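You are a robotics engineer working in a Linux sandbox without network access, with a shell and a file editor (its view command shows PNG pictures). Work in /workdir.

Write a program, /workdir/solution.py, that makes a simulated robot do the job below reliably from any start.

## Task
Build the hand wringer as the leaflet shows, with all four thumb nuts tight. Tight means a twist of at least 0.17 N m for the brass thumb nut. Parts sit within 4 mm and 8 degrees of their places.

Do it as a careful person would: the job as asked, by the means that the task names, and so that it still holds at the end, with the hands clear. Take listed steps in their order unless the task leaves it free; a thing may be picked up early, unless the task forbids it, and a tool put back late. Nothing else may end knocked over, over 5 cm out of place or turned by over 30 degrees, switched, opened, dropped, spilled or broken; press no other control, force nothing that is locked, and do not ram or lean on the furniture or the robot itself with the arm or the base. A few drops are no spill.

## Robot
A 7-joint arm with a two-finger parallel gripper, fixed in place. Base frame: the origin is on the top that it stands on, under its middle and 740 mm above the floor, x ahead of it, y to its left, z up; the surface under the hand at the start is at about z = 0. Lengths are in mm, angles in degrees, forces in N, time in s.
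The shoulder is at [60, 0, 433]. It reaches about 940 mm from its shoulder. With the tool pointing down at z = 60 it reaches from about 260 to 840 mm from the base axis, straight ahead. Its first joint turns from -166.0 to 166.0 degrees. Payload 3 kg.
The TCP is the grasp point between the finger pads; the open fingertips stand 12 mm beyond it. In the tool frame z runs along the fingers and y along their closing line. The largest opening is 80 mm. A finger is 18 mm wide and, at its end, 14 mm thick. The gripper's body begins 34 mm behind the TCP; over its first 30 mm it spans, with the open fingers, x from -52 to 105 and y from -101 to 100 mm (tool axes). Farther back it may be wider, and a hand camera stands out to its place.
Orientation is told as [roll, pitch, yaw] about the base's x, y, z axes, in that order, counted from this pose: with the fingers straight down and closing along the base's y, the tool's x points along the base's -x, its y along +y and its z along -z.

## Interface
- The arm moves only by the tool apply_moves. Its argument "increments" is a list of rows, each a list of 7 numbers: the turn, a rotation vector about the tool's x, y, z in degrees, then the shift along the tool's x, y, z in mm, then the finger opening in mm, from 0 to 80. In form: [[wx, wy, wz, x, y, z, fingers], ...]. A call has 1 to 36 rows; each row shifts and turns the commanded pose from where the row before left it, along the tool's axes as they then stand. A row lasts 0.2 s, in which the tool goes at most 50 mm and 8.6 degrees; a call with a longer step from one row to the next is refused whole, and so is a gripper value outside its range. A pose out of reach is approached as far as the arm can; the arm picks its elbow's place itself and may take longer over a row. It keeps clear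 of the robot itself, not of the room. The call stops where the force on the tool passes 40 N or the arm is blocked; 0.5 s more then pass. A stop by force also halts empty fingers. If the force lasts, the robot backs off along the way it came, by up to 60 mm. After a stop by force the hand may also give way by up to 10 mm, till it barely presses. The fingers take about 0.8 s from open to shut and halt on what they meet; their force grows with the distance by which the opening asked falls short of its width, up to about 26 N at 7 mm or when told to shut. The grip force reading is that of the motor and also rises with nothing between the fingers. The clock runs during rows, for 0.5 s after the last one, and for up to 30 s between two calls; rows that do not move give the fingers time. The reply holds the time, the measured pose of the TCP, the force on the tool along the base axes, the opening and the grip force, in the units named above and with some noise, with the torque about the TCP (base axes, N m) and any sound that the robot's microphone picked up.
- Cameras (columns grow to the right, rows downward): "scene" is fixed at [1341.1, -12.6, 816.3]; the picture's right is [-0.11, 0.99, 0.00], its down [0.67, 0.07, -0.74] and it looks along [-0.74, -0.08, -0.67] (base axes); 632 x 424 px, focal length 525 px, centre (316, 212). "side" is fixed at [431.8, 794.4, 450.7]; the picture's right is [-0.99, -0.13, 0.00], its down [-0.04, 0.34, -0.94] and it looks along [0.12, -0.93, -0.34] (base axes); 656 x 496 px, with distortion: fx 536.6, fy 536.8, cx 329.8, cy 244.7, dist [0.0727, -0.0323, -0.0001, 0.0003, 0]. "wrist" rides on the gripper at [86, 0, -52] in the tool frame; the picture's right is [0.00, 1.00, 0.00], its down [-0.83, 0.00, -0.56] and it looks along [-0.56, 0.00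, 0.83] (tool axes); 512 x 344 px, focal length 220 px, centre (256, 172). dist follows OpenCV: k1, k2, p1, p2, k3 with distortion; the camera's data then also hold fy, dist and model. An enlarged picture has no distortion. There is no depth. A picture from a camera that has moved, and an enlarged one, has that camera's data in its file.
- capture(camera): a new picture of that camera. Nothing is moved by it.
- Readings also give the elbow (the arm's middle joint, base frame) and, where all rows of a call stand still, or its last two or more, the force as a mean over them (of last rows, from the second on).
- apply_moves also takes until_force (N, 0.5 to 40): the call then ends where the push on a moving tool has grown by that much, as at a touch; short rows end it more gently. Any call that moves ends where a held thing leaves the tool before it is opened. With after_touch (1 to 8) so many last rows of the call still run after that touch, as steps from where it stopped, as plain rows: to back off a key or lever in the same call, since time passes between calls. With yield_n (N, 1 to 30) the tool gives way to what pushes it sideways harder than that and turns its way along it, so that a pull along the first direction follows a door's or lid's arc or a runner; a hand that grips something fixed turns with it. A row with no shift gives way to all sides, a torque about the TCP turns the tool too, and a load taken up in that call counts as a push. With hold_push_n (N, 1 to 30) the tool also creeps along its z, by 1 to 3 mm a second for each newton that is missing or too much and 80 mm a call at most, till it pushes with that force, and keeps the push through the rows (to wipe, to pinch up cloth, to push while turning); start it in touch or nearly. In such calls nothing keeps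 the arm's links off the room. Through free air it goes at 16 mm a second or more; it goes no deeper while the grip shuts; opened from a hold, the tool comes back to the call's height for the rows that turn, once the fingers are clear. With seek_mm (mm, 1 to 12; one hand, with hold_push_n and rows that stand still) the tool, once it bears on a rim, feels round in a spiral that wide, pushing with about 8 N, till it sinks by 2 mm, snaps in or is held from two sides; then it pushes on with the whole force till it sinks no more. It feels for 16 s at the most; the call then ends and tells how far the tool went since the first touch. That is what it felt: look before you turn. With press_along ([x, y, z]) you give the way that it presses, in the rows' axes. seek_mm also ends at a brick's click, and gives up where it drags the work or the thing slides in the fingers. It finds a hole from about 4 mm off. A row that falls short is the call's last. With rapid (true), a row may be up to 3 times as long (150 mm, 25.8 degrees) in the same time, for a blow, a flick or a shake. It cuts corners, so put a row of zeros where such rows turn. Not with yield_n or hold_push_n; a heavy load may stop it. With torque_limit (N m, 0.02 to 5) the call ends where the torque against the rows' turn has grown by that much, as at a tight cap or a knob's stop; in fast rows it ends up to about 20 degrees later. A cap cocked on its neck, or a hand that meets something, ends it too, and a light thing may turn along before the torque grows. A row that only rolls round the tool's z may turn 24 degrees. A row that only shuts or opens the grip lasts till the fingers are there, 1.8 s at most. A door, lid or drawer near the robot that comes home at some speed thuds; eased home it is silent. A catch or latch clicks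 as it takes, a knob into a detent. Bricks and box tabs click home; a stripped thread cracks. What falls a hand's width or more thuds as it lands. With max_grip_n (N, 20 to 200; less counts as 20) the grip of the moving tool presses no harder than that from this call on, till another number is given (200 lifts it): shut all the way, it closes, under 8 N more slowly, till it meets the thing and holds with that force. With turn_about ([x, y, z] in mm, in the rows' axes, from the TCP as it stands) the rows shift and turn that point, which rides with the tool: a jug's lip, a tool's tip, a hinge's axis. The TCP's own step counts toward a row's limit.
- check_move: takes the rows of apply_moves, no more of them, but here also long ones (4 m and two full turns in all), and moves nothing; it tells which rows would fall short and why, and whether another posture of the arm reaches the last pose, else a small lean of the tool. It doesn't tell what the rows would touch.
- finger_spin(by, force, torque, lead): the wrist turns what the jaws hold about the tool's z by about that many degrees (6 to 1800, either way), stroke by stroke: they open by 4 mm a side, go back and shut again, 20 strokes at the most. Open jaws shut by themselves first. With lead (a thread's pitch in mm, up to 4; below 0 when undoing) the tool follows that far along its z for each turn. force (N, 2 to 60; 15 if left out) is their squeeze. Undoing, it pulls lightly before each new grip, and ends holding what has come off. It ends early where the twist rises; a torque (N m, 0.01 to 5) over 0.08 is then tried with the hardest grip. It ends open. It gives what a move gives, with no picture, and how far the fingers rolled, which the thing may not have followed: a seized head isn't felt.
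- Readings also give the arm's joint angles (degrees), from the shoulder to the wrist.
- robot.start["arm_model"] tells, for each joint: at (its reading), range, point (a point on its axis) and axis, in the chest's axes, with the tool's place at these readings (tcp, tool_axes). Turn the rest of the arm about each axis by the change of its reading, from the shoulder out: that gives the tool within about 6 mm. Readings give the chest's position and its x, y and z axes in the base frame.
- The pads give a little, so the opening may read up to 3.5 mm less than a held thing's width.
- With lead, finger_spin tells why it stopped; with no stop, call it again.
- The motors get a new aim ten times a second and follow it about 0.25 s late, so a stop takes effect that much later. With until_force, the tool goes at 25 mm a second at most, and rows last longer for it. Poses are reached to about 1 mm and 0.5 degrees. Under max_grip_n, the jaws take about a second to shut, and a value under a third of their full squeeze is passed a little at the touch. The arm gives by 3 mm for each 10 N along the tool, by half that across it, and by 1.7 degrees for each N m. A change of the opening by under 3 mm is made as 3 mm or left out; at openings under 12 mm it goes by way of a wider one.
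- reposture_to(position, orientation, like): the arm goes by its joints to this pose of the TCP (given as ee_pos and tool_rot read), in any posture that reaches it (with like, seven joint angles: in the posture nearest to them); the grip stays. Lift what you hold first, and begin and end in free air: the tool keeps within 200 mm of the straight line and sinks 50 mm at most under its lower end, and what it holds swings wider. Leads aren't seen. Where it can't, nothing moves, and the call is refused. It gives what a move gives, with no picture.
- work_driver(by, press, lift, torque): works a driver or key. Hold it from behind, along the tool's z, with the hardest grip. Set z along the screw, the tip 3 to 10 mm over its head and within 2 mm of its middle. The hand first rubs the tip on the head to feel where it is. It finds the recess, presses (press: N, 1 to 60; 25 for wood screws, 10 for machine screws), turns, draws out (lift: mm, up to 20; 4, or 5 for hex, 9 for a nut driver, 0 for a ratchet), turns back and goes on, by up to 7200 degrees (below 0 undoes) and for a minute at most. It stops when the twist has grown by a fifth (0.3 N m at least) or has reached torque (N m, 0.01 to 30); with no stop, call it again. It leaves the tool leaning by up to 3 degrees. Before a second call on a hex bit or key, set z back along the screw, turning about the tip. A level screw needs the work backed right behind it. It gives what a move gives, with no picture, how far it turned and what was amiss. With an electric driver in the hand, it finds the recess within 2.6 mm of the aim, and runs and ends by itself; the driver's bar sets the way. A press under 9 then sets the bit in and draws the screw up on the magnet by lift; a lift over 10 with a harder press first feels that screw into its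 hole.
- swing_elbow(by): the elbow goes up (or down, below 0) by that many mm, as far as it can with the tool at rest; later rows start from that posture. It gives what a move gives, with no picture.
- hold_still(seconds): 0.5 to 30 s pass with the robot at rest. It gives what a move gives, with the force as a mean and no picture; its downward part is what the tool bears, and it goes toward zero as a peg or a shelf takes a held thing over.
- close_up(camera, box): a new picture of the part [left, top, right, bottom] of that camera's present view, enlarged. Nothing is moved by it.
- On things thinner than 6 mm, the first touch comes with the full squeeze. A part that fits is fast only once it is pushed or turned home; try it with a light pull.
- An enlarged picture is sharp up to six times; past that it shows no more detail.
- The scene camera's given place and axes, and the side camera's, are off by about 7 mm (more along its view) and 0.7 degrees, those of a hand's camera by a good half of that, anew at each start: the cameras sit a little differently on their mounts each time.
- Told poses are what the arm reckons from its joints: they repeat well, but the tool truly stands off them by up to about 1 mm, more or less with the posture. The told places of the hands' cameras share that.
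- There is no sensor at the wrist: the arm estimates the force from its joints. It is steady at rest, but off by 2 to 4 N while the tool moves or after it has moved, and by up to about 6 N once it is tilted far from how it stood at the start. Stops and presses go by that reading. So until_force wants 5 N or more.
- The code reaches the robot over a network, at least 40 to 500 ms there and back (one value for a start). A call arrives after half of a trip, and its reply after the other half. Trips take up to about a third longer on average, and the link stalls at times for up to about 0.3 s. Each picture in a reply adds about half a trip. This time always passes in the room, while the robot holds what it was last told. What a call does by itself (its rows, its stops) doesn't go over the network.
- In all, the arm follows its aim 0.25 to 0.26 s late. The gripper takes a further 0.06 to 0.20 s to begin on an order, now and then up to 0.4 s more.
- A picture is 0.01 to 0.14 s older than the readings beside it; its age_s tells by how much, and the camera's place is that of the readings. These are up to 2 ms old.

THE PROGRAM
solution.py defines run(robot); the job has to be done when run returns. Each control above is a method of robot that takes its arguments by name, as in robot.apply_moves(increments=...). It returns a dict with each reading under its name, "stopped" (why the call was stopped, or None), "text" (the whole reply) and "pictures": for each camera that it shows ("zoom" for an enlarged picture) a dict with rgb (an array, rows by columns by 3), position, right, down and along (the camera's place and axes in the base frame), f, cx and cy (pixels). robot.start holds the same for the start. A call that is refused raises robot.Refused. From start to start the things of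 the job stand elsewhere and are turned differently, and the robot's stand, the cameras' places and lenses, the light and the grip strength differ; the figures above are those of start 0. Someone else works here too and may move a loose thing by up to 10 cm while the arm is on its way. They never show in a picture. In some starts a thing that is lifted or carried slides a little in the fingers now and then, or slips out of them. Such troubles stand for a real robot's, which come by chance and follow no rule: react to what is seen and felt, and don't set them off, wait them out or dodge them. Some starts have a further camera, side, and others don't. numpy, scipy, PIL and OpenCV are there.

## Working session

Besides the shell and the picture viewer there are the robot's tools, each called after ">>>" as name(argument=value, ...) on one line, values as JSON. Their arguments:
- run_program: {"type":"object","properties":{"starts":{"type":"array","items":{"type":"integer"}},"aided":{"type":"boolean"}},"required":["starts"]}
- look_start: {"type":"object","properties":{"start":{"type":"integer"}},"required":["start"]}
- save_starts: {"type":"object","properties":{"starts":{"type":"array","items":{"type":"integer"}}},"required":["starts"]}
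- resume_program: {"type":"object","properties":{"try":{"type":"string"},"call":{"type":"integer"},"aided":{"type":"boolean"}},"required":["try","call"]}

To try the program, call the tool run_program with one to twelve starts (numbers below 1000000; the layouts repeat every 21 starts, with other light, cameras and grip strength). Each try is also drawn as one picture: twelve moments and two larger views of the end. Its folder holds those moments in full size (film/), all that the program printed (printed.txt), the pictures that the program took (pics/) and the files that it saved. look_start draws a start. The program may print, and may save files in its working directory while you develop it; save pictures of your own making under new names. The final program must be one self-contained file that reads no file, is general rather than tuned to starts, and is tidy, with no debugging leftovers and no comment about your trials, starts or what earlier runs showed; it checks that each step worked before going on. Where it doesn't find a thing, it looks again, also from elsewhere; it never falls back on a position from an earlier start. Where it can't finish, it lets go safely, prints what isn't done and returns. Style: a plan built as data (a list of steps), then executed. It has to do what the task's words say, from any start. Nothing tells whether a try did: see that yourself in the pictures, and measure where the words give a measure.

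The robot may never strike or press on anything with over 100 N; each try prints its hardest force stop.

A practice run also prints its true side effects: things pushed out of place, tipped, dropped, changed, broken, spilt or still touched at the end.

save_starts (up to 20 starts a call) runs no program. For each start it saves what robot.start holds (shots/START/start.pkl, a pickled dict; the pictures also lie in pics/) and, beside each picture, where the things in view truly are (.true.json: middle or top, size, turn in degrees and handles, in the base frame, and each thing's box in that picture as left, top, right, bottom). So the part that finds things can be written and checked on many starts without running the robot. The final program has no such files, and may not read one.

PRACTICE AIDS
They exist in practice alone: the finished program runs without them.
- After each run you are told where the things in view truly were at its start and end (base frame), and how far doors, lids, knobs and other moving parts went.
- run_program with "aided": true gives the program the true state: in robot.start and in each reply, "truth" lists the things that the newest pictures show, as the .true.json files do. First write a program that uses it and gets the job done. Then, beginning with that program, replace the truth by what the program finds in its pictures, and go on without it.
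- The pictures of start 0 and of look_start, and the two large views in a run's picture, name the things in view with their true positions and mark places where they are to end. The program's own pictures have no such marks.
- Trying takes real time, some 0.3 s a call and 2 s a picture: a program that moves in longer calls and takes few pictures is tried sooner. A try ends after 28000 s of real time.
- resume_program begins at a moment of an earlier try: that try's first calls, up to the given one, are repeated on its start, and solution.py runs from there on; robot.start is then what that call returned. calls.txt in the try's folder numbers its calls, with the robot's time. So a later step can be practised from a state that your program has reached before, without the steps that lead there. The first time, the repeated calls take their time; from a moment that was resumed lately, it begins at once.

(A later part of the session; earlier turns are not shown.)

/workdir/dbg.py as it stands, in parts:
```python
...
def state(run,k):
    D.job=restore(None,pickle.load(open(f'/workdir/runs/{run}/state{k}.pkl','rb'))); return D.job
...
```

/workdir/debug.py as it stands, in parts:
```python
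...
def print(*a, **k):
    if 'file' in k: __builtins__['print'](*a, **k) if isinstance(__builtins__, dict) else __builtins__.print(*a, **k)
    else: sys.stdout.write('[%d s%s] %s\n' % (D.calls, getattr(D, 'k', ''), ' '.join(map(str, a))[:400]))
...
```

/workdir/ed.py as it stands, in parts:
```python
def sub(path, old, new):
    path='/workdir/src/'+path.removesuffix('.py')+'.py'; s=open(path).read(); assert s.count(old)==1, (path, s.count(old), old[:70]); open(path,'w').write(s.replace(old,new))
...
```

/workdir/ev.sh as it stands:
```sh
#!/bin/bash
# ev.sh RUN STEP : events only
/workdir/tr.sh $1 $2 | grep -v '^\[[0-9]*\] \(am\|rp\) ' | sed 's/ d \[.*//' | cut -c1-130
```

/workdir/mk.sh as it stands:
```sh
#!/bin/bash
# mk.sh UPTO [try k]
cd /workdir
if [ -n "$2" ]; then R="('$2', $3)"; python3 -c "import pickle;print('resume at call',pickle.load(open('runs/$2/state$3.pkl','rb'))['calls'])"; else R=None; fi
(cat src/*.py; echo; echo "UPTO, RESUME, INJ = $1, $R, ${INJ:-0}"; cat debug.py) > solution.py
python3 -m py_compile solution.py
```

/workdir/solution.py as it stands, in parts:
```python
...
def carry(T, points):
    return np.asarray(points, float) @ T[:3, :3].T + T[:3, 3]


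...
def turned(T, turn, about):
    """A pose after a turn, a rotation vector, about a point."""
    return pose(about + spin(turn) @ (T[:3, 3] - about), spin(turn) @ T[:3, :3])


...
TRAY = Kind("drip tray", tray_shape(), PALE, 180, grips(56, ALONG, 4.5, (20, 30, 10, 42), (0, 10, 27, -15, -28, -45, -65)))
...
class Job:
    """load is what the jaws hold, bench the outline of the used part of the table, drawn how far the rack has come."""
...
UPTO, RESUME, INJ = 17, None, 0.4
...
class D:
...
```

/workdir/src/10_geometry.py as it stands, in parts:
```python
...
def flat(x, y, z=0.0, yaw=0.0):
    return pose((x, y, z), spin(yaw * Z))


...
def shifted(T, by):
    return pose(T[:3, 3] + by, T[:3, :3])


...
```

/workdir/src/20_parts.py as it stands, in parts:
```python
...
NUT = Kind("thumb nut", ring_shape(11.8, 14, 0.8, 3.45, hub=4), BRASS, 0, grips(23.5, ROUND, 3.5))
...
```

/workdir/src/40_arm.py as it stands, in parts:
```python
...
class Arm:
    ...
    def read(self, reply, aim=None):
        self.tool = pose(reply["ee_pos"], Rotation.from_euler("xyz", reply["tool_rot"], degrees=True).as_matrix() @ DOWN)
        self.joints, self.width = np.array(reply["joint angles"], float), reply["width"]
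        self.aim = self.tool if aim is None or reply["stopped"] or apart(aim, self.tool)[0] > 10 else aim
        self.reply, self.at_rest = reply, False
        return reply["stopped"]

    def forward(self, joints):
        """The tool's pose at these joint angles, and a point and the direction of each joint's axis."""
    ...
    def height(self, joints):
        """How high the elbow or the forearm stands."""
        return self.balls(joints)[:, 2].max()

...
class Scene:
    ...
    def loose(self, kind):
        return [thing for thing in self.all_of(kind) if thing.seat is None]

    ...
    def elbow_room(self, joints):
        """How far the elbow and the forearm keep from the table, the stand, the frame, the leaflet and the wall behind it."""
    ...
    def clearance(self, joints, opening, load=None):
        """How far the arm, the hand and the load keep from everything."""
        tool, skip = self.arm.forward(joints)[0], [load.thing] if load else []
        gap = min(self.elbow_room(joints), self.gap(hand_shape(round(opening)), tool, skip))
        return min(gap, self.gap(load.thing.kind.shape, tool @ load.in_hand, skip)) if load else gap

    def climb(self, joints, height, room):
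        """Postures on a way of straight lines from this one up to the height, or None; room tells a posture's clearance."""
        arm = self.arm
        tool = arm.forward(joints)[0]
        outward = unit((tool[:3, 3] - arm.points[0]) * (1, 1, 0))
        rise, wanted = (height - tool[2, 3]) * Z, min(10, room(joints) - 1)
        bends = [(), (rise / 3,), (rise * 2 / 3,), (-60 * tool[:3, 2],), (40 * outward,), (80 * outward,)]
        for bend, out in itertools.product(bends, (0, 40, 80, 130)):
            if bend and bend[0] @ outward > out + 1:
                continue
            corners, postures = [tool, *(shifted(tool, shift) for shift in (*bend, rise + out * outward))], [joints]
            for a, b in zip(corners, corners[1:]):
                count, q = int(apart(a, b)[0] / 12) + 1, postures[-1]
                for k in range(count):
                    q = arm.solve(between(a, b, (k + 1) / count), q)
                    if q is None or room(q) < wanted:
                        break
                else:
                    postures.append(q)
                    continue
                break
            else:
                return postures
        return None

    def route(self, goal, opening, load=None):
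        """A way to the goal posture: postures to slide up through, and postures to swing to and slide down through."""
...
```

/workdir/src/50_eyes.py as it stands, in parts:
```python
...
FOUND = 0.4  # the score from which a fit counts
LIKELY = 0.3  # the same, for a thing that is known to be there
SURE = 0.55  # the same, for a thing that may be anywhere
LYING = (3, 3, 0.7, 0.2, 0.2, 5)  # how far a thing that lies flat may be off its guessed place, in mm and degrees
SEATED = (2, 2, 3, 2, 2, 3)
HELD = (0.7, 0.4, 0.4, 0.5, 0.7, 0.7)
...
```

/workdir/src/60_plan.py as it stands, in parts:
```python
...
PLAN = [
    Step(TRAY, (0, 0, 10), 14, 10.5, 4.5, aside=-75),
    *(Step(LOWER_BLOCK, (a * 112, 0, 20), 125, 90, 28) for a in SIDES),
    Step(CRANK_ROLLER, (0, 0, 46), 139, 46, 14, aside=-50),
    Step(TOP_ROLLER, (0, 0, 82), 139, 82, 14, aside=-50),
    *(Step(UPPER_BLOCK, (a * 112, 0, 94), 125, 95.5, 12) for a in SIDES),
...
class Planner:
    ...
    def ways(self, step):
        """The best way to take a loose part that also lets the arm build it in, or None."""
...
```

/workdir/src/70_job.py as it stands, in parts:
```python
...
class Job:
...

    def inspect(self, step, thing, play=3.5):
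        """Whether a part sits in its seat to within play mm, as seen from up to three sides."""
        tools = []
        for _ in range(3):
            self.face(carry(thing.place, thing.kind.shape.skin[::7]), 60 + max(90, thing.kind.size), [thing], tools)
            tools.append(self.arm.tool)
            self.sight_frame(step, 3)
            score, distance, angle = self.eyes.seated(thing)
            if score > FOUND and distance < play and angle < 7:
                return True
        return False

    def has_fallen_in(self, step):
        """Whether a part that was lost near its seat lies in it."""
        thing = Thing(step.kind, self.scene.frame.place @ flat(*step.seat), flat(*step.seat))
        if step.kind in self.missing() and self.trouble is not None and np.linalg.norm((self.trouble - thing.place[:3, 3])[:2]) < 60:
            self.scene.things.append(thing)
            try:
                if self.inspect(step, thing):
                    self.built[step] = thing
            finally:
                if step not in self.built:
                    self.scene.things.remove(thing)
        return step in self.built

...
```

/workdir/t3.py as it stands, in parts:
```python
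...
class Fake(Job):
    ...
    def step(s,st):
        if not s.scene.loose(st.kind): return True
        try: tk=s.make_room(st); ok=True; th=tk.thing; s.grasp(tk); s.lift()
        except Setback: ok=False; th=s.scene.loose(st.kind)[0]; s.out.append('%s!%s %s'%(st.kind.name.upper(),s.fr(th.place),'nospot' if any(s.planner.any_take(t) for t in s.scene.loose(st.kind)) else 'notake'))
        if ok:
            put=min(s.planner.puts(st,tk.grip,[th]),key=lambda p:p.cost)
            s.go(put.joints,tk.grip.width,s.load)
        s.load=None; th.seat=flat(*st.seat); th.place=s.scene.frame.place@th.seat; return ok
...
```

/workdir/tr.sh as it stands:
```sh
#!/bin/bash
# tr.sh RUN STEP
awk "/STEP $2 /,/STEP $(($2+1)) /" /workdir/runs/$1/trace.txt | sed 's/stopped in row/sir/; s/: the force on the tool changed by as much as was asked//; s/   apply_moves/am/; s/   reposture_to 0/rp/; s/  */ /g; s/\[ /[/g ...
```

```bash
cd /workdir; cat dbg.py; cat > q1.py <<'E'
exec(open('/workdir/dbg.py').read())
job = state('049_start46', 13)
arm, scene, pl = job.arm, job.scene, job.planner
for t in scene.things: print(t.kind.name, t.place[:3,3].round(), t.seat is not None)
nuts = scene.loose(NUT)
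nut = min(nuts, key=lambda t: np.linalg.norm(t.place[:2,3]-(278,-143)))
nut.place = flat(272.3,-147.6,0)
arm.joints = np.array([-19,7,1,160,-24,26,-200.]); arm.tool = arm.forward(arm.joints)[0]; arm.width=36
take = pl.ways(PLAN[13]); print(take.thing.place[:3,3], take.grip.pitch, take.joints, take.cost, arm.forward(take.joints)[0][:3,3])
room = lambda q: scene.clearance(q, 36)
print('room here', room(arm.joints), 'goal', room(take.joints), scene.elbow_room(take.joints))
for h in (215,290,370):
    for q in (arm.joints, take.joints):
        c = scene.climb(q, h, room); print(h, None if c is None else (c[-1].round(), round(room(c[-1]),1), round(arm.height(c[-1]))))
print(scene.route(take.joints, 36))
E
export OMP_NUM_THREADS=1 OPENBLAS_NUM_THREADS=1; python3 q1.py
```

```text
exec(open('/workdir/dev.py').read())
UPTO,RESUME,INJ=99,None,0
import os
os.makedirs('/workdir/v',exist_ok=True); os.chdir('/workdir/v')
exec(open('/workdir/debug.py').read())
def say(*a): print(*a)
def state(run,k):
    D.job=restore(None,pickle.load(open(f'/workdir/runs/{run}/state{k}.pkl','rb'))); return D.job
def log(run): return pickle.load(open(f'/workdir/runs/{run}/log.pkl','rb'))
def logged(run,e):
    v=View(pic(run,e['pic']+offset(run))); v.told=e['told']; v.camera=e['camera']
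    v.covers=[(hand_shape(round(e['width']),False) if n=='hand' else KINDS[n].shape,p) for n,p in e['covers']]; return v

import functools
@functools.cache
def offset(run):
    e=next(e for e in log(run) if e['pic'] is not None)
    return next(o for o in range(4) if np.allclose(pic(run,e['pic']+o)['position'],e['told'][:3,3],atol=0.02))
[868 s] stand [0. 0. 0.] False
[868 s] frame [ 495. -270.   -0.] False
[868 s] leaflet [ 275. -283.    0.] False
[868 s] top roller [ 495. -270.   82.] True
[868 s] feed board [ 603. -183.    0.] False
[868 s] feed board [ 687. -143.    0.] False
[868 s] rubber buffer [ 584. -338.  108.] True
[868 s] lower block [ 584. -338.   20.] True
[868 s] upper block [ 584. -338.   94.] True
[868 s] rack [ 708. -414.    0.] False
[868 s] yoke [ 584. -338.  125.] True
[868 s] thumb nut [ 257. -203.    0.] False
[868 s] thumb nut [ 278. -144.    0.] False
[868 s] drip tray [ 495. -270.   10.] True
[868 s] thumb nut [ 599. -319.  141.] True
[868 s] lower block [ 407. -201.   20.] True
[868 s] crank roller [ 495. -270.   46.] True
[868 s] upper block [ 407. -201.   94.] True
[868 s] rubber buffer [ 407. -201.  108.] True
[868 s] yoke [ 407. -201.  125.] True
[868 s] thumb nut [ 422. -181.  141.] True
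[868 s] [ 272.3 -147.6    0. ] -15 [ -39.31   23.37    0.    159.65  -64.55   13.46 -169.42] 19.51470663555067 [ 288.55 -143.25   80.2 ]
[868 s] room here 30.0 goal 23.942139 91.0307
[868 s] 215 (array([ -16.,   -5.,    0.,  161.,  -17.,   36., -206.]), np.float32(30.0), 755)
[868 s] 215 None
[868 s] 290 None
[868 s] 290 None
[868 s] 370 None
[868 s] 370 None
[868 s] None
```

```bash
cd /workdir; cat ed.py; cat > e1.py <<'E'
from ed import *
sub('70_job','''    def inspect(self, step, thing, play=3.5):
        """Whether a part sits in its seat to within play mm, as seen from up to three sides."""''','''    def inspect(self, step, thing, play=3.5, least=SURE):
        """Whether a part sits in its seat to within play mm and fits with the least score, as seen from up to three sides."""''')
sub('70_job','if score > FOUND and distance < play and angle < 7:','if score > least and distance < play and angle < 7:')
sub('70_job','''                if self.inspect(step, thing):
                    self.built[step] = thing''','''                if self.inspect(step, thing, least=CERTAIN):
                    self.built[step] = thing''')
sub('50_eyes','''SURE = 0.55  # the same, for a thing that may be anywhere
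''','''SURE = 0.55  # the same, for a thing that may be anywhere
CERTAIN = 0.65  # the same, for a thing that may have fallen into its seat
''')
sub('40_arm','''        for bend, out in itertools.product(bends, (0, 40, 80, 130)):
            if bend and bend[0] @ outward > out + 1:
                continue
            corners, postures = [tool, *(shifted(tool, shift) for shift in (*bend, rise + out * outward))], [joints]
''','''        rolls = (0, 45 * np.sign(arm.mid_roll - joints[6])) if abs(arm.mid_roll - joints[6]) > 90 else (0,)
        for roll, bend, out in itertools.product(rolls, bends, (0, 40, 80, 130)):
            if bend and bend[0] @ outward > out + 1:
                continue
            top = shifted(tool, rise + out * outward) @ flat(0, 0, 0, roll)
            corners, postures = [tool, *(shifted(tool, shift) for shift in bend), top], [joints]
''')
E
python3 e1.py; ./mk.sh 1; python3 q1.py | tail -8; ./ev.sh 049_start44 0 | head -30; grep -n "slip" runs/049_start44/printed.txt
```

```text
def sub(path, old, new):
    path='/workdir/src/'+path.removesuffix('.py')+'.py'; s=open(path).read(); assert s.count(old)==1, (path, s.count(old), old[:70]); open(path,'w').write(s.replace(old,new))
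def span(path, first, until, new):
    path='/workdir/src/'+path.removesuffix('.py')+'.py'; s=open(path).read(); assert s.count(first)==1,(path,s.count(first),first); a=s.index(first); b=s.index(until,a+1) if until else len(s); open(path,'w').write(s[:a]+new+s[b:])
[868 s] room here 30.0 goal 23.942139 91.0307
[868 s] 215 (array([ -16.,   -5.,    0.,  161.,  -17.,   36., -206.]), np.float32(30.0), 755)
[868 s] 215 (array([ -29.,  -14.,    0.,  172.,  -19.,   34., -163.]), np.float32(30.0), 759)
[868 s] 290 (array([ -15.,  -18.,    0.,  160.,  -12.,   51., -166.]), 30.0, 759)
[868 s] 290 (array([ -27.,  -30.,    0.,  170.,  -13.,   52., -168.]), np.float32(30.0), 747)
[868 s] 370 (array([ -14.,  -28.,    0.,  155.,  -10.,   66., -169.]), 30.0, 755)
[868 s] 370 (array([ -26.,  -41.,    0.,  164.,  -10.,   69., -171.]), np.float32(30.0), 739)
[868 s] ([], [array([ -29.12,  -13.93,    0.  ,  171.75,  -18.55,   34.49, -162.64]), array([ -39.31,   23.37,    0.  ,  159.65,  -64.55,   13.46, -169.42])])
[24] STEP 0 drip tray at (0, 0) real 50
[28] fit 11 feed board pic 9 score 0.95 at [549.95 299.53 0.21] yaw 0.0
[29] fit 12 feed board pic 10 score 0.88 at [520.76 372.71 -0.05] yaw 8.5
[30] fit 13 drip tray pic 11 score 0.17 at [443.8 406.76 -0.1 ] yaw 8.6
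[30] fit 14 crank roller pic 11 score 0.13 at [501.23 476.73 40.1 ] yaw -85.0
[31] fit 15 yoke pic 12 score 0.90 at [222.23 156.7 -0.13] yaw 77.8
[32] fit 16 yoke pic 13 score 0.93 at [266.62 217.98 -0.15] yaw -80.4
[33] fit 17 rubber buffer pic 14 score 0.85 at [176.01 351.97 -0. ] yaw 0.0
[34] fit 18 rubber buffer pic 15 score 0.86 at [271.83 392.08 -0.19] yaw 0.0
[35] fit 19 lower block pic 16 score 0.78 at [343.27 387.65 -0.11] yaw 22.1
[35] fit 20 thumb nut pic 16 score 0.30 at [343.72 388.13 0.13] yaw -0.0
[36] fit 21 lower block pic 17 score 0.80 at [219.46 388.37 0.51] yaw -5.5
[36] fit 22 thumb nut pic 17 score 0.29 at [221.82 389.33 0.15] yaw -0.0
[37] fit 23 thumb nut pic 18 score 0.80 at [392.24 343.99 0.28] yaw -0.0
[38] fit 24 thumb nut pic 19 score 0.85 at [343.92 332.97 0.52] yaw -0.0
[39] fit 25 thumb nut pic 20 score 0.27 at [679.78 219.36 -0.05] yaw 0.0
[40] fit 26 thumb nut pic 21 score 0.22 at [755.5 241.19 0.12] yaw -0.0
[41] fit 27 thumb nut pic 22 score 0.86 at [191.71 213.66 0.32] yaw -0.0
[42] fit 28 upper block pic 23 score 0.28 at [754.73 260.24 -0.15] yaw -76.4
[43] fit 29 upper block pic 24 score 0.11 at [762.24 220.29 -0.24] yaw 14.7
[44] fit 30 upper block pic 25 score 0.79 at [228.39 295.99 -0.12] yaw 24.3
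[45] fit 31 upper block pic 26 score 0.21 at [682.31 247.49 0.13] yaw -8.7
[46] fit 32 upper block pic 27 score 0.76 at [286.61 319.81 0.37] yaw 18.8
[50] fit 33 top roller pic 29 score 0.84 at [712.54 162.28 39.99] yaw -75.1
[51] fit 34 drip tray pic 30 score 0.53 at [771.89 207.21 -0.01] yaw -74.4
[51] fit 35 crank roller pic 30 score 0.80 at [782.15 180.68 40.05] yaw -75.2
[52] fit 36 drip tray pic 31 score 0.25 at [450.66 392.9 0.07] yaw 0.0
[56] fit 37 drip tray pic 33 score 0.78 at [76.39 278.5 0.06] yaw 74.4
[63] fit 38 thumb nut pic 36 score 0.87 at [289.55 75.76 0.41] yaw -0.0
[67] fit 39 drip tray pic 37 score 0.92 at [76.43 278.08 0.36] yaw 74.4
1:[72 s0] Setback: the drip tray has slipped out of the jaws.
2:[98 s0] Setback: the drip tray has slipped out of the jaws.
3:[121 s0] Setback: the drip tray has slipped out of the jaws.
4:[150 s1] Setback: the lower block has slipped out of the jaws.
7:[222 s3] Setback: the crank roller has slipped out of the jaws.
9:[418 s5] Setback: the upper block has slipped out of the jaws.
11:[472 s6] Setback: the upper block has slipped out of the jaws.
15:[660 s10] Setback: the yoke has slipped out of the jaws.
17:[802 s15] Setback: the feed board has slipped out of the jaws.
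19:[856 s16] Setback: the feed board has slipped out of the jaws.
```

```bash
cd /workdir; ./tr.sh 049_start44 0 | sed -n '/^\[67\]/,$p' | cut -c1-150 | head -75
```

```text
[67] fit 39 drip tray pic 37 score 0.92 at [76.43 278.08 0.36] yaw 74.4 d [-0.4 -0.14 0.36] [0.01 -0.03 0.04] 0.1s
[68] am 5 t93 [88.7 324.5 72.9] [-0.1 42.2 74.4] F [2.5 0.8 0.6] w 68.0 g 0.0 q [81 34 1 135 6 53 3] 
[69] am 15 10.0 t97 [75.6 277.8 19.4] [-0.1 42.2 74.3] F [2.4 1.7 1.3] w 68.0 g 0.0 q [81 41 2 139 6 42 2] 
[70] am 1 t98 [76. 278.1 19.6] [-0.1 42.1 74.4] F [1. 0.7 1.2] w 55.6 g 24.1 q [81 41 2 139 6 42 2] 
[71] am 7 25 t100 [75.7 278.8 50.2] [-0.1 42.1 74.4] F [2.4 -1.1 -1.6] w 55.6 g 24.7 q [82 36 2 142 7 45 2] 
[72] am 7 t102 [75.6 278.3 132.8] [-0.3 41.8 74.2] F [1.3 0.3 -1.5] w 13.0 g 0.1 q [81 20 2 148 6 54 4] sir 6: the held thing left the tool 
[72] SETBACK the drip tray has slipped out of the jaws
[73] am 6 15 t104 [75.6 278.1 157.8] [-0.3 42. 74.2] F [1.6 0.6 -0.8] w 0.0 g 19.1 q [81 15 3 148 6 58 4] 
[74] rp t106 [213.4 267.7 261.3] [0.2 19.7 90.9] F [-0.7 -0.3 -0.7] w 0.0 g 19.2 q [65 -13 -1 160 -11 52 -18] 
[77] rp t112 [121.5 354.8 189.4] [-0.3 0. -123.4] F [2.7 -1.8 1.6] w 0.0 g 18.8 q [78 2 2 163 1 15 -157] 
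[80] rp t118 [75.6 291.9 203. ] [0. 19.9 116.6] F [2.5 1.8 1. ] w 0.0 g 18.9 q [89 -4 1 163 -14 40 -15] 
[83] rp t121 [71.4 301.2 203.7] [0. 19.9 26.4] F [-0.3 -1. -0.5] w 0.0 g 18.4 q [83 -6 0 165 30 35 30] 
[85] examine 40 drip tray 3 score 0.92 [80.3 303.4 6.9] up [0.01 0.02 1. ] 4s
[85] truth drip tray [80.0, 303.0, 7.0] tilt 0
[86] am 1 t128 [71.3 301.2 203.6] [0. 19.9 26.7] F [-0.4 -1. -0.5] w 67.6 g 0.0 q [84 -5 0 165 30 35 30] 
[87] rp t130 [89.4 358.8 131.2] [0. 20.2 81.3] F [1.8 -0.6 1.1] w 67.6 g 0.1 q [83 18 2 148 1 34 2] 
[89] fit 41 drip tray pic 42 score 0.93 at [80.59 303.64 0.37] yaw 81.2 d [0.27 -0.23 0.37] [0. 0.01 0.12] 0.1s
[90] am 5 t133 [86. 342.5 86.1] [0. 20.1 81. ] F [1.5 1.8 1.4] w 67.6 g 0.0 q [83 25 2 149 1 26 3] 
[91] am 15 10.0 t136 [82.6 318.4 18.7] [0. 20.1 81. ] F [0.7 0.5 2.2] w 67.6 g 0.0 q [83 38 2 147 0 15 3] 
[92] am 1 t138 [82.6 318.7 18.9] [0. 20.1 81. ] F [0.6 0.5 2.2] w 55.4 g 24.1 q [83 38 2 147 0 15 3] 
[93] am 7 25 t140 [82.8 319.3 48.5] [0. 20.1 81. ] F [1.1 1.4 -1. ] w 55.4 g 24.0 q [82 32 2 150 0 19 4] 
[94] am 3 t142 [85.4 359.5 48.5] [0. 20.1 81. ] F [1.7 -1.7 -0.9] w 55.4 g 23.6 q [82 34 2 143 0 24 4] 
[95] am 12 t145 [85.4 358.8 214.1] [0. 20.1 81. ] F [0.6 -1.1 -1.2] w 55.4 g 24.4 q [80 3 6 150 2 47 3] 
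[96] rp t147 [490.7 169.4 214.4] [-0.2 20.1 7.3] F [1.4 1.6 -0.2] w 55.4 g 24.2 q [20 16 0 130 5 53 9] 
[97] am 3 t148 [490.7 169.3 183.3] [-0.2 20.1 7.4] F [1.2 1.7 2.3] w 55.4 g 24.5 q [20 20 0 130 5 50 9] 
[98] am 5 t150 [480.7 242.3 183.1] [-0.4 20.2 7.3] F [-0.2 -1.1 1.1] w 5.7 g 0.1 q [24 23 4 126 7 51 15] sir 5: the held thing left the tool 
[98] SETBACK the drip tray has slipped out of the jaws
[99] am 6 15 t152 [481.1 242.5 208.4] [-0.4 20.2 7.4] F [1.6 0.5 0.3] w 0.0 g 18.3 q [24 20 4 126 7 54 16] 
[100] rp t153 [450.7 233.4 261.2] [0.1 20. -1. ] F [2.5 0.3 -0.7] w 0.0 g 18.2 q [24 9 4 133 11 57 21] 
[103] fit 42 feed board pic 44 score 0.78 at [550.04 299.65 0.18] yaw 0.0 d [0.09 0.12 0.18] [0.05 -0.06 -0.01] 0.3s
[104] rp t158 [444. 227.1 200.6] [-0.1 0. -68.8] F [1. -0.9 1.5] w 0.0 g 18.9 q [34 10 -3 148 1 23 98] 
[107] rp t165 [449. 89.5 200. ] [0. -0.2 81.2] F [2.4 1.2 1.5] w 0.0 g 19.3 q [5 4 7 156 -1 19 -68] 
[110] rp t169 [533.8 143.6 200.3] [0. 0. 171.4] F [-0.8 -0.5 1.2] w 0.0 g 18.5 q [16 15 0 138 0 26 -154] 
[112] examine 43 drip tray 3 score 0.91 [471.8 160.1 21.9] up [-0.03 0.06 -1. ] 16s
[112] truth wringer frame [476.0, 167.0, 75.0] tilt 0
[112] truth drip tray [472.0, 159.0, 21.0] tilt 177
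[113] am 1 t179 [533.7 143.5 200.3] [0. 0. 171.3] F [-0.9 -0.5 1.1] w 67.7 g 0.0 q [16 15 0 138 0 26 -154] 
[114] rp t181 [461.6 167. 152.8] [3.4 -1.4 -176.5] F [-1.1 1. 0.6] w 67.7 g 0.0 q [21 17 1 147 -9 19 -152] 
[116] fit 44 drip tray pic 48 score 0.88 at [472.67 160.65 28.79] yaw 3.3 d [0.72 -0.11 -0.42] [0. -0.02 0.11] 0.4s
[117] am 5 t184 [460.7 163.7 105. ] [3.4 -1.4 -176.5] F [0.8 0.5 2.8] w 67.7 g 0.0 q [22 26 -1 145 -12 12 -150] 
[118] am 15 10.0 t188 [459.2 159.5 32.5] [3.4 -1.5 -176.5] F [1.2 0.4 3. ] w 67.7 g 0.0 q [24 39 -3 140 -14 4 -148] 
[119] am 1 t189 [459.2 159.4 32.4] [3.4 -1.4 -176.5] F [2.1 0.3 3.4] w 55.6 g 23.7 q [24 39 -3 140 -14 4 -148] 
[120] am 6 25 t191 [459.9 159.6 62.3] [3.4 -1.4 -176.5] F [0.4 0. -0.8] w 55.6 g 23.7 q [22 34 -2 142 -15 7 -148] 
[121] am 11 t193 [459.7 158.7 126.4] [3.3 -1.6 -176.5] F [1.2 -0.1 1.4] w 0.0 g 18.5 q [20 22 1 146 -12 15 -152] sir 5: the held thing left the tool 
[121] SETBACK the drip tray has slipped out of the jaws
[122] am 6 15 t195 [460. 158.8 152.1] [3.3 -1.6 -176.6] F [0.4 -0.5 -1. ] w 0.0 g 17.1 q [19 17 2 148 -11 18 -152] 
[123] rp t198 [469.8 171. 166.8] [0. 20.1 111.9] F [-0.7 1.8 -0.1] w 0.0 g 17.6 q [25 16 0 143 -45 29 -46] 
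[125] fit 45 frame pic 49 score 0.79 at [476.31 167.53 -0.05] yaw -172.6 d [-0.31 0.04 -0.05] [-0.02 0.01 -0.01] 0.5s
[126] fit 46 drip tray pic 50 score 0.53 at [475.29 167.17 11.2 ] yaw -172.2 d [1.05 0.23 -2.75] [2.32 -0.07 0.43] 0.2s
[126] inspect drip tray [0.53 1.13 2.36]
[126] STEP 1 lower block at (-112, 0) real 283
```

>>> run_program(starts=[44,6], aided=true)

```text
start 44: the program ran to its end; ended at 204 s after 130 calls; force stops 0; side effects: none; picture: runs/050_start44/film.png
truly, at the start (base frame, mm): wringer frame middle [476.0, 167.0, 75.0], turned -173.0 degrees; drip tray middle [76.0, 277.0, 7.0], turned -106.0 degrees; crank roller middle [789.0, 153.0, 40.0], turned -75.0 degrees; top roller middle [712.0, 162.0, 40.0], turned -75.0 degrees; lower block middle [343.0, 387.0, 7.0], turned -158.0 degrees; upper block middle [286.0, 319.0, 11.0], turned -161.0 degrees; rubber buffer middle [272.0, 391.0, 8.0], turned 178.0 degrees; cheek yoke middle [267.0, 217.0, 5.0], turned -80.0 degrees; feed board middle [521.0, 372.0, 5.0], turned -172.0 degrees; lower block middle [219.0, 388.0, 7.0], turned 175.0 degrees; upper block middle [229.0, 295.0, 11.0], turned -156.0 degrees; rubber buffer middle [176.0, 351.0, 8.0], turned 177.0 degrees; cheek yoke middle [222.0, 156.0, 5.0], turned -102.0 degrees; feed board middle [550.0, 299.0, 5.0], turned 180.0 degrees; brass thumb nut middle [290.0, 75.0, 7.0], turned -165.0 degrees; brass thumb nut middle [191.0, 213.0, 7.0], turned 165.0 degrees
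truly, at the end (base frame, mm): wringer frame middle [476.0, 167.0, 75.0], turned -173.0 degrees; drip tray middle [476.0, 166.0, 17.0], turned -173.0 degrees; crank roller middle [789.0, 153.0, 40.0], turned -75.0 degrees; top roller middle [712.0, 162.0, 40.0], turned -75.0 degrees; lower block middle [343.0, 387.0, 7.0], turned -158.0 degrees; upper block middle [286.0, 319.0, 11.0], turned -161.0 degrees; rubber buffer middle [272.0, 391.0, 8.0], turned 178.0 degrees; cheek yoke middle [267.0, 217.0, 5.0], turned -80.0 degrees; feed board middle [521.0, 372.0, 5.0], turned -172.0 degrees; lower block middle [219.0, 388.0, 7.0], turned 175.0 degrees; upper block middle [229.0, 295.0, 11.0], turned -156.0 degrees; rubber buffer middle [176.0, 351.0, 8.0], turned 177.0 degrees; cheek yoke middle [222.0, 156.0, 5.0], turned -102.0 degrees; feed board middle [550.0, 299.0, 5.0], turned 180.0 degrees; brass thumb nut middle [290.0, 75.0, 7.0], turned -165.0 degrees; brass thumb nut middle [191.0, 213.0, 7.0], turned 165.0 degrees
[71 s0] Setback: the drip tray has slipped out of the jaws.
[130 s1] calls 130 real 134

start 6: the program ran to its end; ended at 235 s after 124 calls; force stops 0; side effects: none; picture: runs/050_start6/film.png
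truly, at the start (base frame, mm): wringer frame middle [517.0, -85.0, 75.0], turned -179.0 degrees; drip tray middle [180.0, -123.0, 7.0], turned -80.0 degrees; crank roller middle [881.0, -106.0, 40.0], turned -99.0 degrees; top roller middle [815.0, -67.0, 40.0], turned -99.0 degrees; lower block middle [386.0, 32.0, 7.0], turned -163.0 degrees; upper block middle [441.0, 137.0, 11.0], turned 178.0 degrees; rubber buffer middle [181.0, 22.0, 8.0], turned 169.0 degrees; cheek yoke middle [317.0, -29.0, 5.0], turned -61.0 degrees; feed board middle [603.0, 114.0, 5.0], turned 174.0 degrees; lower block middle [335.0, 129.0, 7.0], turned 170.0 degrees; upper block middle [275.0, 94.0, 11.0], turned 175.0 degrees; rubber buffer middle [281.0, 24.0, 8.0], turned 174.0 degrees; cheek yoke middle [295.0, -94.0, 5.0], turned -100.0 degrees; feed board middle [640.0, 41.0, 5.0], turned -174.0 degrees; brass thumb nut middle [345.0, -267.0, 7.0], turned 168.0 degrees; brass thumb nut middle [263.0, -171.0, 7.0], turned 156.0 degrees
truly, at the end (base frame, mm): wringer frame middle [517.0, -85.0, 75.0], turned -179.0 degrees; drip tray middle [517.0, -84.0, 17.0], turned 1.0 degrees; crank roller middle [881.0, -106.0, 40.0], turned -99.0 degrees; top roller middle [815.0, -67.0, 40.0], turned -99.0 degrees; lower block middle [386.0, 32.0, 7.0], turned -163.0 degrees; upper block middle [441.0, 137.0, 11.0], turned 178.0 degrees; rubber buffer middle [181.0, 22.0, 8.0], turned 169.0 degrees; cheek yoke middle [317.0, -29.0, 5.0], turned -61.0 degrees; feed board middle [603.0, 114.0, 5.0], turned 174.0 degrees; lower block middle [335.0, 129.0, 7.0], turned 170.0 degrees; upper block middle [275.0, 94.0, 11.0], turned 175.0 degrees; rubber buffer middle [281.0, 24.0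, 8.0], turned 174.0 degrees; cheek yoke middle [310.0, -193.0, 5.0], turned -44.0 degrees; feed board middle [640.0, 41.0, 5.0], turned -174.0 degrees; brass thumb nut middle [345.0, -267.0, 7.0], turned 168.0 degrees; brass thumb nut middle [263.0, -171.0, 7.0], turned 156.0 degrees
[124 s1] calls 124 real 136
```

```bash
cd /workdir; cat mkp.sh; cat > probe.py <<'E'
_make_room = Job.make_room
def make_room(self, step):
    if step.kind is TRAY and not getattr(D, 'flipped', 0):
        D.flipped = 1
        tray = self.scene.loose(TRAY)[0]
        tray.place = turned(tray.place, 180 * tray.place[:3, 0], carry(tray.place, TRAY.shape.middle))
    return _make_room(self, step)
Job.make_room = make_room
E
./mkp.sh 1; tail -3 solution.py
```

```text
#!/bin/bash
cd /workdir; (cat src/*.py; echo; echo "UPTO, RESUME, INJ = 99, None, 0"; cat debug.py probe.py) > solution.py; python3 -m py_compile solution.py
        tray.place = turned(tray.place, 180 * tray.place[:3, 0], carry(tray.place, TRAY.shape.middle))
    return _make_room(self, step)
Job.make_room = make_room
```

```bash
cd /workdir; cat > mkp.sh <<'E'
#!/bin/bash
# mkp.sh UPTO [try k] : like mk.sh, with probe.py appended
cd /workdir; ./mk.sh "$@"; cat probe.py >> solution.py; python3 -m py_compile solution.py
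E
./mkp.sh 1
```

```text
(no output)
```

>>> run_program(starts=[1,8], aided=true)

```text
start 1: the program ran to its end; ended at 248 s after 125 calls; force stops 0; side effects: none; picture: runs/051_start1/film.png
truly, at the start (base frame, mm): wringer frame middle [524.0, 206.0, 75.0], turned 178.0 degrees; drip tray middle [133.0, 321.0, 7.0], turned -83.0 degrees; crank roller middle [839.0, 275.0, 40.0], turned -94.0 degrees; top roller middle [769.0, 309.0, 40.0], turned -94.0 degrees; lower block middle [372.0, 423.0, 7.0], turned 178.0 degrees; upper block middle [311.0, 328.0, 11.0], turned 160.0 degrees; rubber buffer middle [199.0, 303.0, 8.0], turned 154.0 degrees; cheek yoke middle [250.0, 257.0, 5.0], turned -93.0 degrees; feed board middle [580.0, 412.0, 5.0], turned -179.0 degrees; lower block middle [312.0, 385.0, 7.0], turned 156.0 degrees; upper block middle [262.0, 323.0, 11.0], turned -171.0 degrees; rubber buffer middle [223.0, 345.0, 8.0], turned 177.0 degrees; cheek yoke middle [335.0, 193.0, 5.0], turned -91.0 degrees; feed board middle [602.0, 336.0, 5.0], turned -178.0 degrees; brass thumb nut middle [374.0, 57.0, 7.0], turned 180.0 degrees; brass thumb nut middle [228.0, 173.0, 7.0], turned 168.0 degrees
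truly, at the end (base frame, mm): wringer frame middle [524.0, 206.0, 75.0], turned 178.0 degrees; drip tray middle [523.0, 206.0, 17.0], turned 178.0 degrees; crank roller middle [839.0, 275.0, 40.0], turned -94.0 degrees; top roller middle [769.0, 309.0, 40.0], turned -94.0 degrees; lower block middle [372.0, 423.0, 7.0], turned 178.0 degrees; upper block middle [311.0, 328.0, 11.0], turned 160.0 degrees; rubber buffer middle [199.0, 303.0, 8.0], turned 154.0 degrees; cheek yoke middle [250.0, 257.0, 5.0], turned -93.0 degrees; feed board middle [580.0, 412.0, 5.0], turned -179.0 degrees; lower block middle [312.0, 385.0, 7.0], turned 156.0 degrees; upper block middle [262.0, 323.0, 11.0], turned -171.0 degrees; rubber buffer middle [223.0, 345.0, 8.0], turned 177.0 degrees; cheek yoke middle [335.0, 193.0, 5.0], turned -91.0 degrees; feed board middle [558.0, 338.0, 5.0], turned 178.0 degrees; brass thumb nut middle [374.0, 57.0, 7.0], turned 180.0 degrees; brass thumb nut middle [228.0, 173.0, 7.0], turned 168.0 degrees
[125 s1] calls 125 real 171

start 8: the program ran to its end; ended at 3331 s after 1883 calls; force stops 0; side effects: wr tray on the floor; picture: runs/051_start8/film.png
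truly, at the start (base frame, mm): wringer frame middle [556.0, -266.0, 75.0], turned 134.0 degrees; drip tray middle [249.0, 47.0, 7.0], turned -128.0 degrees; crank roller middle [757.0, -488.0, 40.0], turned -144.0 degrees; top roller middle [737.0, -413.0, 40.0], turned -144.0 degrees; lower block middle [532.0, 33.0, 7.0], turned 127.0 degrees; upper block middle [558.0, -91.0, 11.0], turned 171.0 degrees; rubber buffer middle [461.0, -29.0, 8.0], turned 137.0 degrees; cheek yoke middle [383.0, -11.0, 5.0], turned -113.0 degrees; feed board middle [740.0, -151.0, 5.0], turned 133.0 degrees; lower block middle [467.0, 95.0, 7.0], turned 140.0 degrees; upper block middle [427.0, -132.0, 11.0], turned 102.0 degrees; rubber buffer middle [387.0, 124.0, 8.0], turned 104.0 degrees; cheek yoke middle [375.0, -82.0, 5.0], turned -143.0 degrees; feed board middle [707.0, -229.0, 5.0], turned 128.0 degrees; brass thumb nut middle [377.0, -162.0, 7.0], turned 132.0 degrees; brass thumb nut middle [333.0, -129.0, 7.0], turned 160.0 degrees
truly, at the end (base frame, mm): wringer frame middle [556.0, -266.0, 75.0], turned 134.0 degrees; drip tray middle [848.0, -59.0, -733.0], turned 127.0 degrees; crank roller middle [757.0, -488.0, 40.0], turned -144.0 degrees; top roller middle [737.0, -413.0, 40.0], turned -144.0 degrees; lower block middle [532.0, 33.0, 7.0], turned 127.0 degrees; upper block middle [558.0, -91.0, 11.0], turned 171.0 degrees; rubber buffer middle [461.0, -29.0, 8.0], turned 137.0 degrees; cheek yoke middle [383.0, -11.0, 5.0], turned -113.0 degrees; feed board middle [740.0, -151.0, 5.0], turned 133.0 degrees; lower block middle [467.0, 95.0, 7.0], turned 140.0 degrees; upper block middle [433.0, -71.0, 11.0], turned -136.0 degrees; rubber buffer middle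 [387.0, 124.0, 8.0], turned 104.0 degrees; cheek yoke middle [375.0, -82.0, 5.0], turned -143.0 degrees; feed board middle [704.0, -233.0, 5.0], turned 127.0 degrees; brass thumb nut middle [377.0, -162.0, 7.0], turned 132.0 degrees; brass thumb nut middle [333.0, -129.0, 7.0], turned 160.0 degrees
[343 s0] Setback: the arm can't get at the drip tray.
[531 s0] Setback: the arm can't get at the drip tray.
[703 s0] Setback: the arm can't get at the drip tray.
[885 s0] Setback: the arm can't get at the drip tray.
[1081 s0] Setback: the arm can't get at the drip tray.
[1277 s0] Setback: the arm can't get at the drip tray.
[1466 s0] Setback: the arm can't get at the drip tray.
[1593 s0] Setback: the arm can't get at the drip tray.
[1755 s0] Setback: the arm can't get at the drip tray.
[1882 s0] Setback: the arm can't get at the drip tray.
[1882 s0] GAVE UP
[1883 s0] calls 1883 real 1893
```

```bash
cd /workdir; ./tr.sh 051_start1 0 | awk '/drip tray pic/{n++} n>=1' | grep -v "fit [0-9]* \(feed\|yoke\|rubber\|lower\|upper\|thumb\|top\|crank\)" | cut -c1-160 | tail -60
```

```text
[50] fit 32 drip tray pic 28 score 0.50 at [849.26 294.34 0.02] yaw 85.4 d [5.42 -33.15 0.02] [0.01 -0.02 85.4 ] 1.6s
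[51] rp t87 [209.8 260.9 265.3] [0.1 34.9 84.8] F [-0.8 -0.6 2.2] w 80.0 g 0.1 q [60 -5 6 151 -11 68 -12] 
[54] fit 34 drip tray pic 30 score 0.86 at [134.03 320.18 0.32] yaw -82.8 d [0.92 5.68 0.32] [-0.02 0.05 -82.81] 0.8s
[58] am 1 t95 [209.9 261. 265.2] [0.2 34.9 84.8] F [-0.8 -0.6 2.1] w 50.0 g 0.1 q [60 -5 6 151 -11 68 -12] 
[59] rp t97 [553.9 333. 135.1] [0.3 0.2 1.8] F [-1.2 -3. 2.8] w 50.0 g 0.1 q [34 36 0 116 1 28 32] 
[62] am 5 t101 [552.8 333.8 86.9] [0.3 0.1 2. ] F [-0.9 0.3 2. ] w 50.0 g 0.0 q [34 42 0 113 0 24 32] 
[63] am 15 10.0 t105 [553.2 333.9 15.1] [0.3 0.1 2. ] F [-0.5 -1.9 2.8] w 50.0 g 0.1 q [34 53 0 108 0 19 32] 
[64] am 1 t106 [553.2 333.9 15.2] [0.3 0.1 2. ] F [-0.6 -2.1 3.1] w 37.0 g 40.8 q [34 53 0 108 0 19 32] 
[65] am 7 25 t108 [553.4 334.4 45.1] [0.3 0.1 2. ] F [-0.7 -1.7 1.9] w 37.0 g 40.9 q [34 49 0 110 0 21 32] 
[66] rp t110 [508.8 338.9 44.3] [0. 0.2 -1.6] F [-0.2 -2.1 3.6] w 37.0 g 41.0 q [38 46 -1 117 2 17 37] 
[67] am 10 7 t113 [508.8 339.1 21.3] [0. 0.2 -1.6] F [-0.4 -1.8 1.7] w 37.0 g 40.9 q [38 49 -1 115 2 16 37] 
[68] am 8 7 t116 [508.8 339.6 15.2] [0.1 0.2 -1.6] F [0.2 -1.8 6.4] w 37.0 g 41.0 q [38 50 0 115 2 15 37] 
[69] am 1 t117 [508.7 339.5 15. ] [0.2 0.2 -1.6] F [0. -1.3 1.1] w 43.1 g 0.0 q [38 50 0 115 2 15 37] 
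[70] am 5 15 t119 [509.1 338.6 34.7] [0.2 0.2 -1.6] F [0.3 -0.9 -0.7] w 43.1 g 0.1 q [38 47 0 116 2 16 37] 
[71] am 7 t121 [510.2 337.8 134.1] [0.2 0.2 -1.6] F [-1.4 -3.5 0.6] w 43.1 g 0.1 q [38 32 -1 123 2 25 37] 
[72] am 1 t147 [510.3 337.9 134. ] [0.1 0.2 -1.6] F [-1.4 -3.4 0.7] w 0.0 g 31.8 q [38 32 -1 123 2 25 37] 
[73] rp t149 [134.2 320.1 89.6] [-0.2 0. 29.9] F [-0.7 -1.9 2.1] w 0.0 g 32.5 q [77 24 0 163 0 -7 47] 
[75] fit 39 drip tray pic 35 score 0.88 at [132.74 321.11 14.61] yaw -82.6 d [-1.09 1.17 -1.61] [0.03 -0.08 -0.18] 0.1s
[76] am 1 t152 [134.2 320. 89.6] [-0.2 0.1 29.9] F [-0.6 -2. 2.1] w 0.0 g 31.9 q [77 24 0 163 0 -7 47] 
[77] am 12 10.0 t156 [133.8 319.8 31.4] [-0.1 0.1 29.9] F [-0.1 -1.7 2.3] w 0.0 g 31.2 q [77 38 0 157 0 -15 47] 
[78] am 5 6 t157 [134.3 319.9 22.9] [-0.1 0.1 29.9] F [-0.3 -2. 3.2] w 0.0 g 31.7 q [77 40 0 156 0 -16 47] 
[79] am 6 t159 [154.5 319.4 19.7] [-0.1 0.1 29.9] F [-0.8 -1.8 3.9] w 0.0 g 32.1 q [74 41 -1 155 -2 -15 45] 
[80] am 2 15 t161 [154.2 319.6 25.4] [-0.1 0.1 29.9] F [-0.7 -1.3 3.1] w 0.0 g 31.4 q [74 39 -1 156 -1 -15 45] 
[81] am 4 15 t162 [154.5 319.5 45.6] [-0.1 0.1 29.9] F [-2.9 -2.2 0.9] w 0.0 g 31.3 q [74 35 -1 158 -1 -12 45] 
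[82] am 7 t165 [154.1 320.5 145.4] [-0.2 0. 29.9] F [0.8 -2.1 0.9] w 0.0 g 31.9 q [74 10 0 166 -1 4 44] 
[83] rp t168 [75.9 348.5 200.2] [-0.2 -0.1 -15.8] F [-1.7 -1.4 -0.5] w 0.0 g 32.0 q [89 -2 -1 165 0 17 104] 
[86] rp t176 [229.9 294.2 200. ] [0. 0.1 163.9] F [-1.5 -2. 2.2] w 0.0 g 32.5 q [68 -3 -8 167 -2 16 -103] 
[89] rp t181 [179.2 398.1 200.3] [-0.1 0.1 -106. ] F [-0.3 -1.1 2.2] w 0.0 g 31.4 q [70 6 3 153 -1 20 -180] 
[91] examine 40 drip tray 3 score 0.80 [143.4 321. 6.6] up [-0. -0. 1.] 4s
[91] truth drip tray [142.0, 321.0, 7.0] tilt 0
[92] rp t189 [249. 342.2 278.2] [0.1 20.2 -146.6] F [-2.6 -2.8 1.2] w 0.0 g 32.4 q [55 -14 2 166 -40 12 -118] 
[96] fit 42 drip tray pic 41 score 0.72 at [143.54 320.28 0.22] yaw -82.3 d [0.75 0.04 0.22] [-0.08 -0.01 -0.01] 0.2s
[97] am 1 t194 [249.9 341.8 278.2] [0.2 20.2 -146.5] F [-2.7 -3. 1.6] w 67.6 g 0.2 q [55 -14 2 166 -40 12 -118] 
[98] rp t198 [138.1 361.5 131.7] [0. 20. 97.8] F [-3. -2.8 3.4] w 67.6 g 0.0 q [76 18 2 147 -13 34 -7] 
[100] fit 43 drip tray pic 42 score 0.88 at [143.04 320.77 0.32] yaw -82.3 d [-0.55 -0.43 0.32] [-0. 0.01 0.04] 0.2s
[101] am 5 t202 [139.7 344.7 86. ] [0. 19.9 97.9] F [-2. -0.9 3.3] w 67.6 g 0.0 q [77 26 0 147 -16 27 -5] 
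[102] am 15 10.0 t206 [143.1 320.9 18.5] [0.1 19.9 97.9] F [-0.8 -2.6 2.9] w 67.6 g 0.0 q [79 38 -3 145 -20 16 -2] 
[103] am 1 t208 [143. 320.8 18.6] [0.1 19.9 97.9] F [-0.3 -3.1 2.4] w 55.3 g 41.0 q [79 38 -3 145 -20 16 -2] 
[104] am 6 25 t210 [142.8 320.7 48.3] [0.1 19.9 97.9] F [-1.9 -2.2 2.2] w 55.3 g 41.1 q [78 32 -2 148 -19 19 -3] 
[105] am 12 t213 [143. 320.9 214.3] [0. 19.9 97.9] F [-1.3 -1.9 -0.1] w 55.3 g 40.6 q [73 -1 5 156 -9 44 -12] 
[106] rp t216 [525. 204.3 214.5] [-0.2 19.8 -1.7] F [-1.3 1.2 -0.1] w 55.3 g 41.0 q [21 22 1 122 9 56 17] 
[107] am 3 t217 [524.4 204.5 183.4] [-0.2 19.8 -1.6] F [-0.8 -1.5 2.5] w 55.3 g 40.9 q [21 25 1 122 9 52 16] 
[108] am 6 t219 [526.4 279.6 183.1] [-0.2 19.8 -1.6] F [-1.5 -2.2 1.2] w 55.3 g 40.7 q [25 30 3 114 10 54 23] 
[110] fit 44 drip tray pic 43 score 0.70 at [526.81 279.49 164.89] yaw 178.7 d [-0.62 0.02 0.2 ] [0.07 -0.49 0.36] 0.0s
[110] fit 45 drip tray pic 43 score 0.72 at [526.98 279.09 165.87] yaw 178.4 d [-0.8 0.41 1.18] [0.34 0.15 0.04] 0.1s
[111] fit 46 frame pic 44 score 0.70 at [524.35 204.54 -0.06] yaw 178.2 d [-0. -0.19 -0.06] [0.01 0.02 -0.07] 0.5s
[112] am 8 t224 [523.7 204.5 179.5] [-0.1 19.8 -2.1] F [0.1 0. 1.9] w 55.1 g 41.3 q [20 26 1 122 9 51 17] 
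[113] am 29 10.0 t231 [523.1 204.3 38.7] [0.4 19.6 -1.9] F [-1.8 -1.7 2.4] w 55.1 g 40.2 q [20 45 2 116 11 38 14] 
[115] fit 47 drip tray pic 45 score 0.67 at [523.68 204.4 21.02] yaw 178.1 d [-0.25 0.21 0.17] [0.25 0.01 -0.17] 0.1s
[115] fit 48 drip tray pic 45 score 0.72 at [523.74 204.18 21.68] yaw 177.9 d [-0.32 0.43 0.83] [0.44 0.53 -0.35] 0.2s
[116] fit 49 frame pic 46 score 0.80 at [524.04 204.69 0.08] yaw 178.3 d [0.31 -0.13 0.08] [-0.04 -0. 0.1 ] 0.3s
[117] am 1 t235 [522. 205.1 34.4] [0.7 20. -1.3] F [-2.8 -0.7 1.4] w 55.1 g 40.5 q [20 46 2 115 11 38 14] 
[118] am 7 12 t237 [523. 205.1 30. ] [0.3 19.8 -1.5] F [-1.7 -3.1 8.4] w 55.1 g 40.7 q [20 47 2 115 10 38 14] 
[119] am 1 t239 [522.9 205.2 30. ] [0.2 19.8 -1.5] F [-2.3 -1.8 3. ] w 61.2 g 0.2 q [20 47 2 115 10 38 14] 
[120] am 6 15 t241 [522.2 205.7 54.9] [0.2 19.8 -1.5] F [-0.7 0.2 1.5] w 61.2 g 0.1 q [20 43 2 117 10 39 14] 
[121] am 10 t244 [520.9 206.1 199.5] [0.2 19.8 -1.5] F [-0.2 -0.3 0.6] w 61.2 g 0.1 q [20 23 2 122 9 53 17] 
[122] rp t245 [525.3 209.3 183.4] [-0.3 20.1 -6.3] F [0.9 -1.3 2.2] w 61.2 g 0.0 q [20 26 2 121 11 52 20] 
[124] fit 50 frame pic 47 score 0.72 at [524.65 204.43 -0.09] yaw 178.3 d [-0.62 0.24 -0.09] [-0.02 0.02 -0.04] 0.5s
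[125] fit 51 drip tray pic 48 score 0.86 at [523.96 204.73 10.64] yaw 178.3 d [0.7 -0.28 -3.27] [0.13 -0.26 0.04] 0.2s
[125] inspect drip tray [0.86 0.57 0.29]
```

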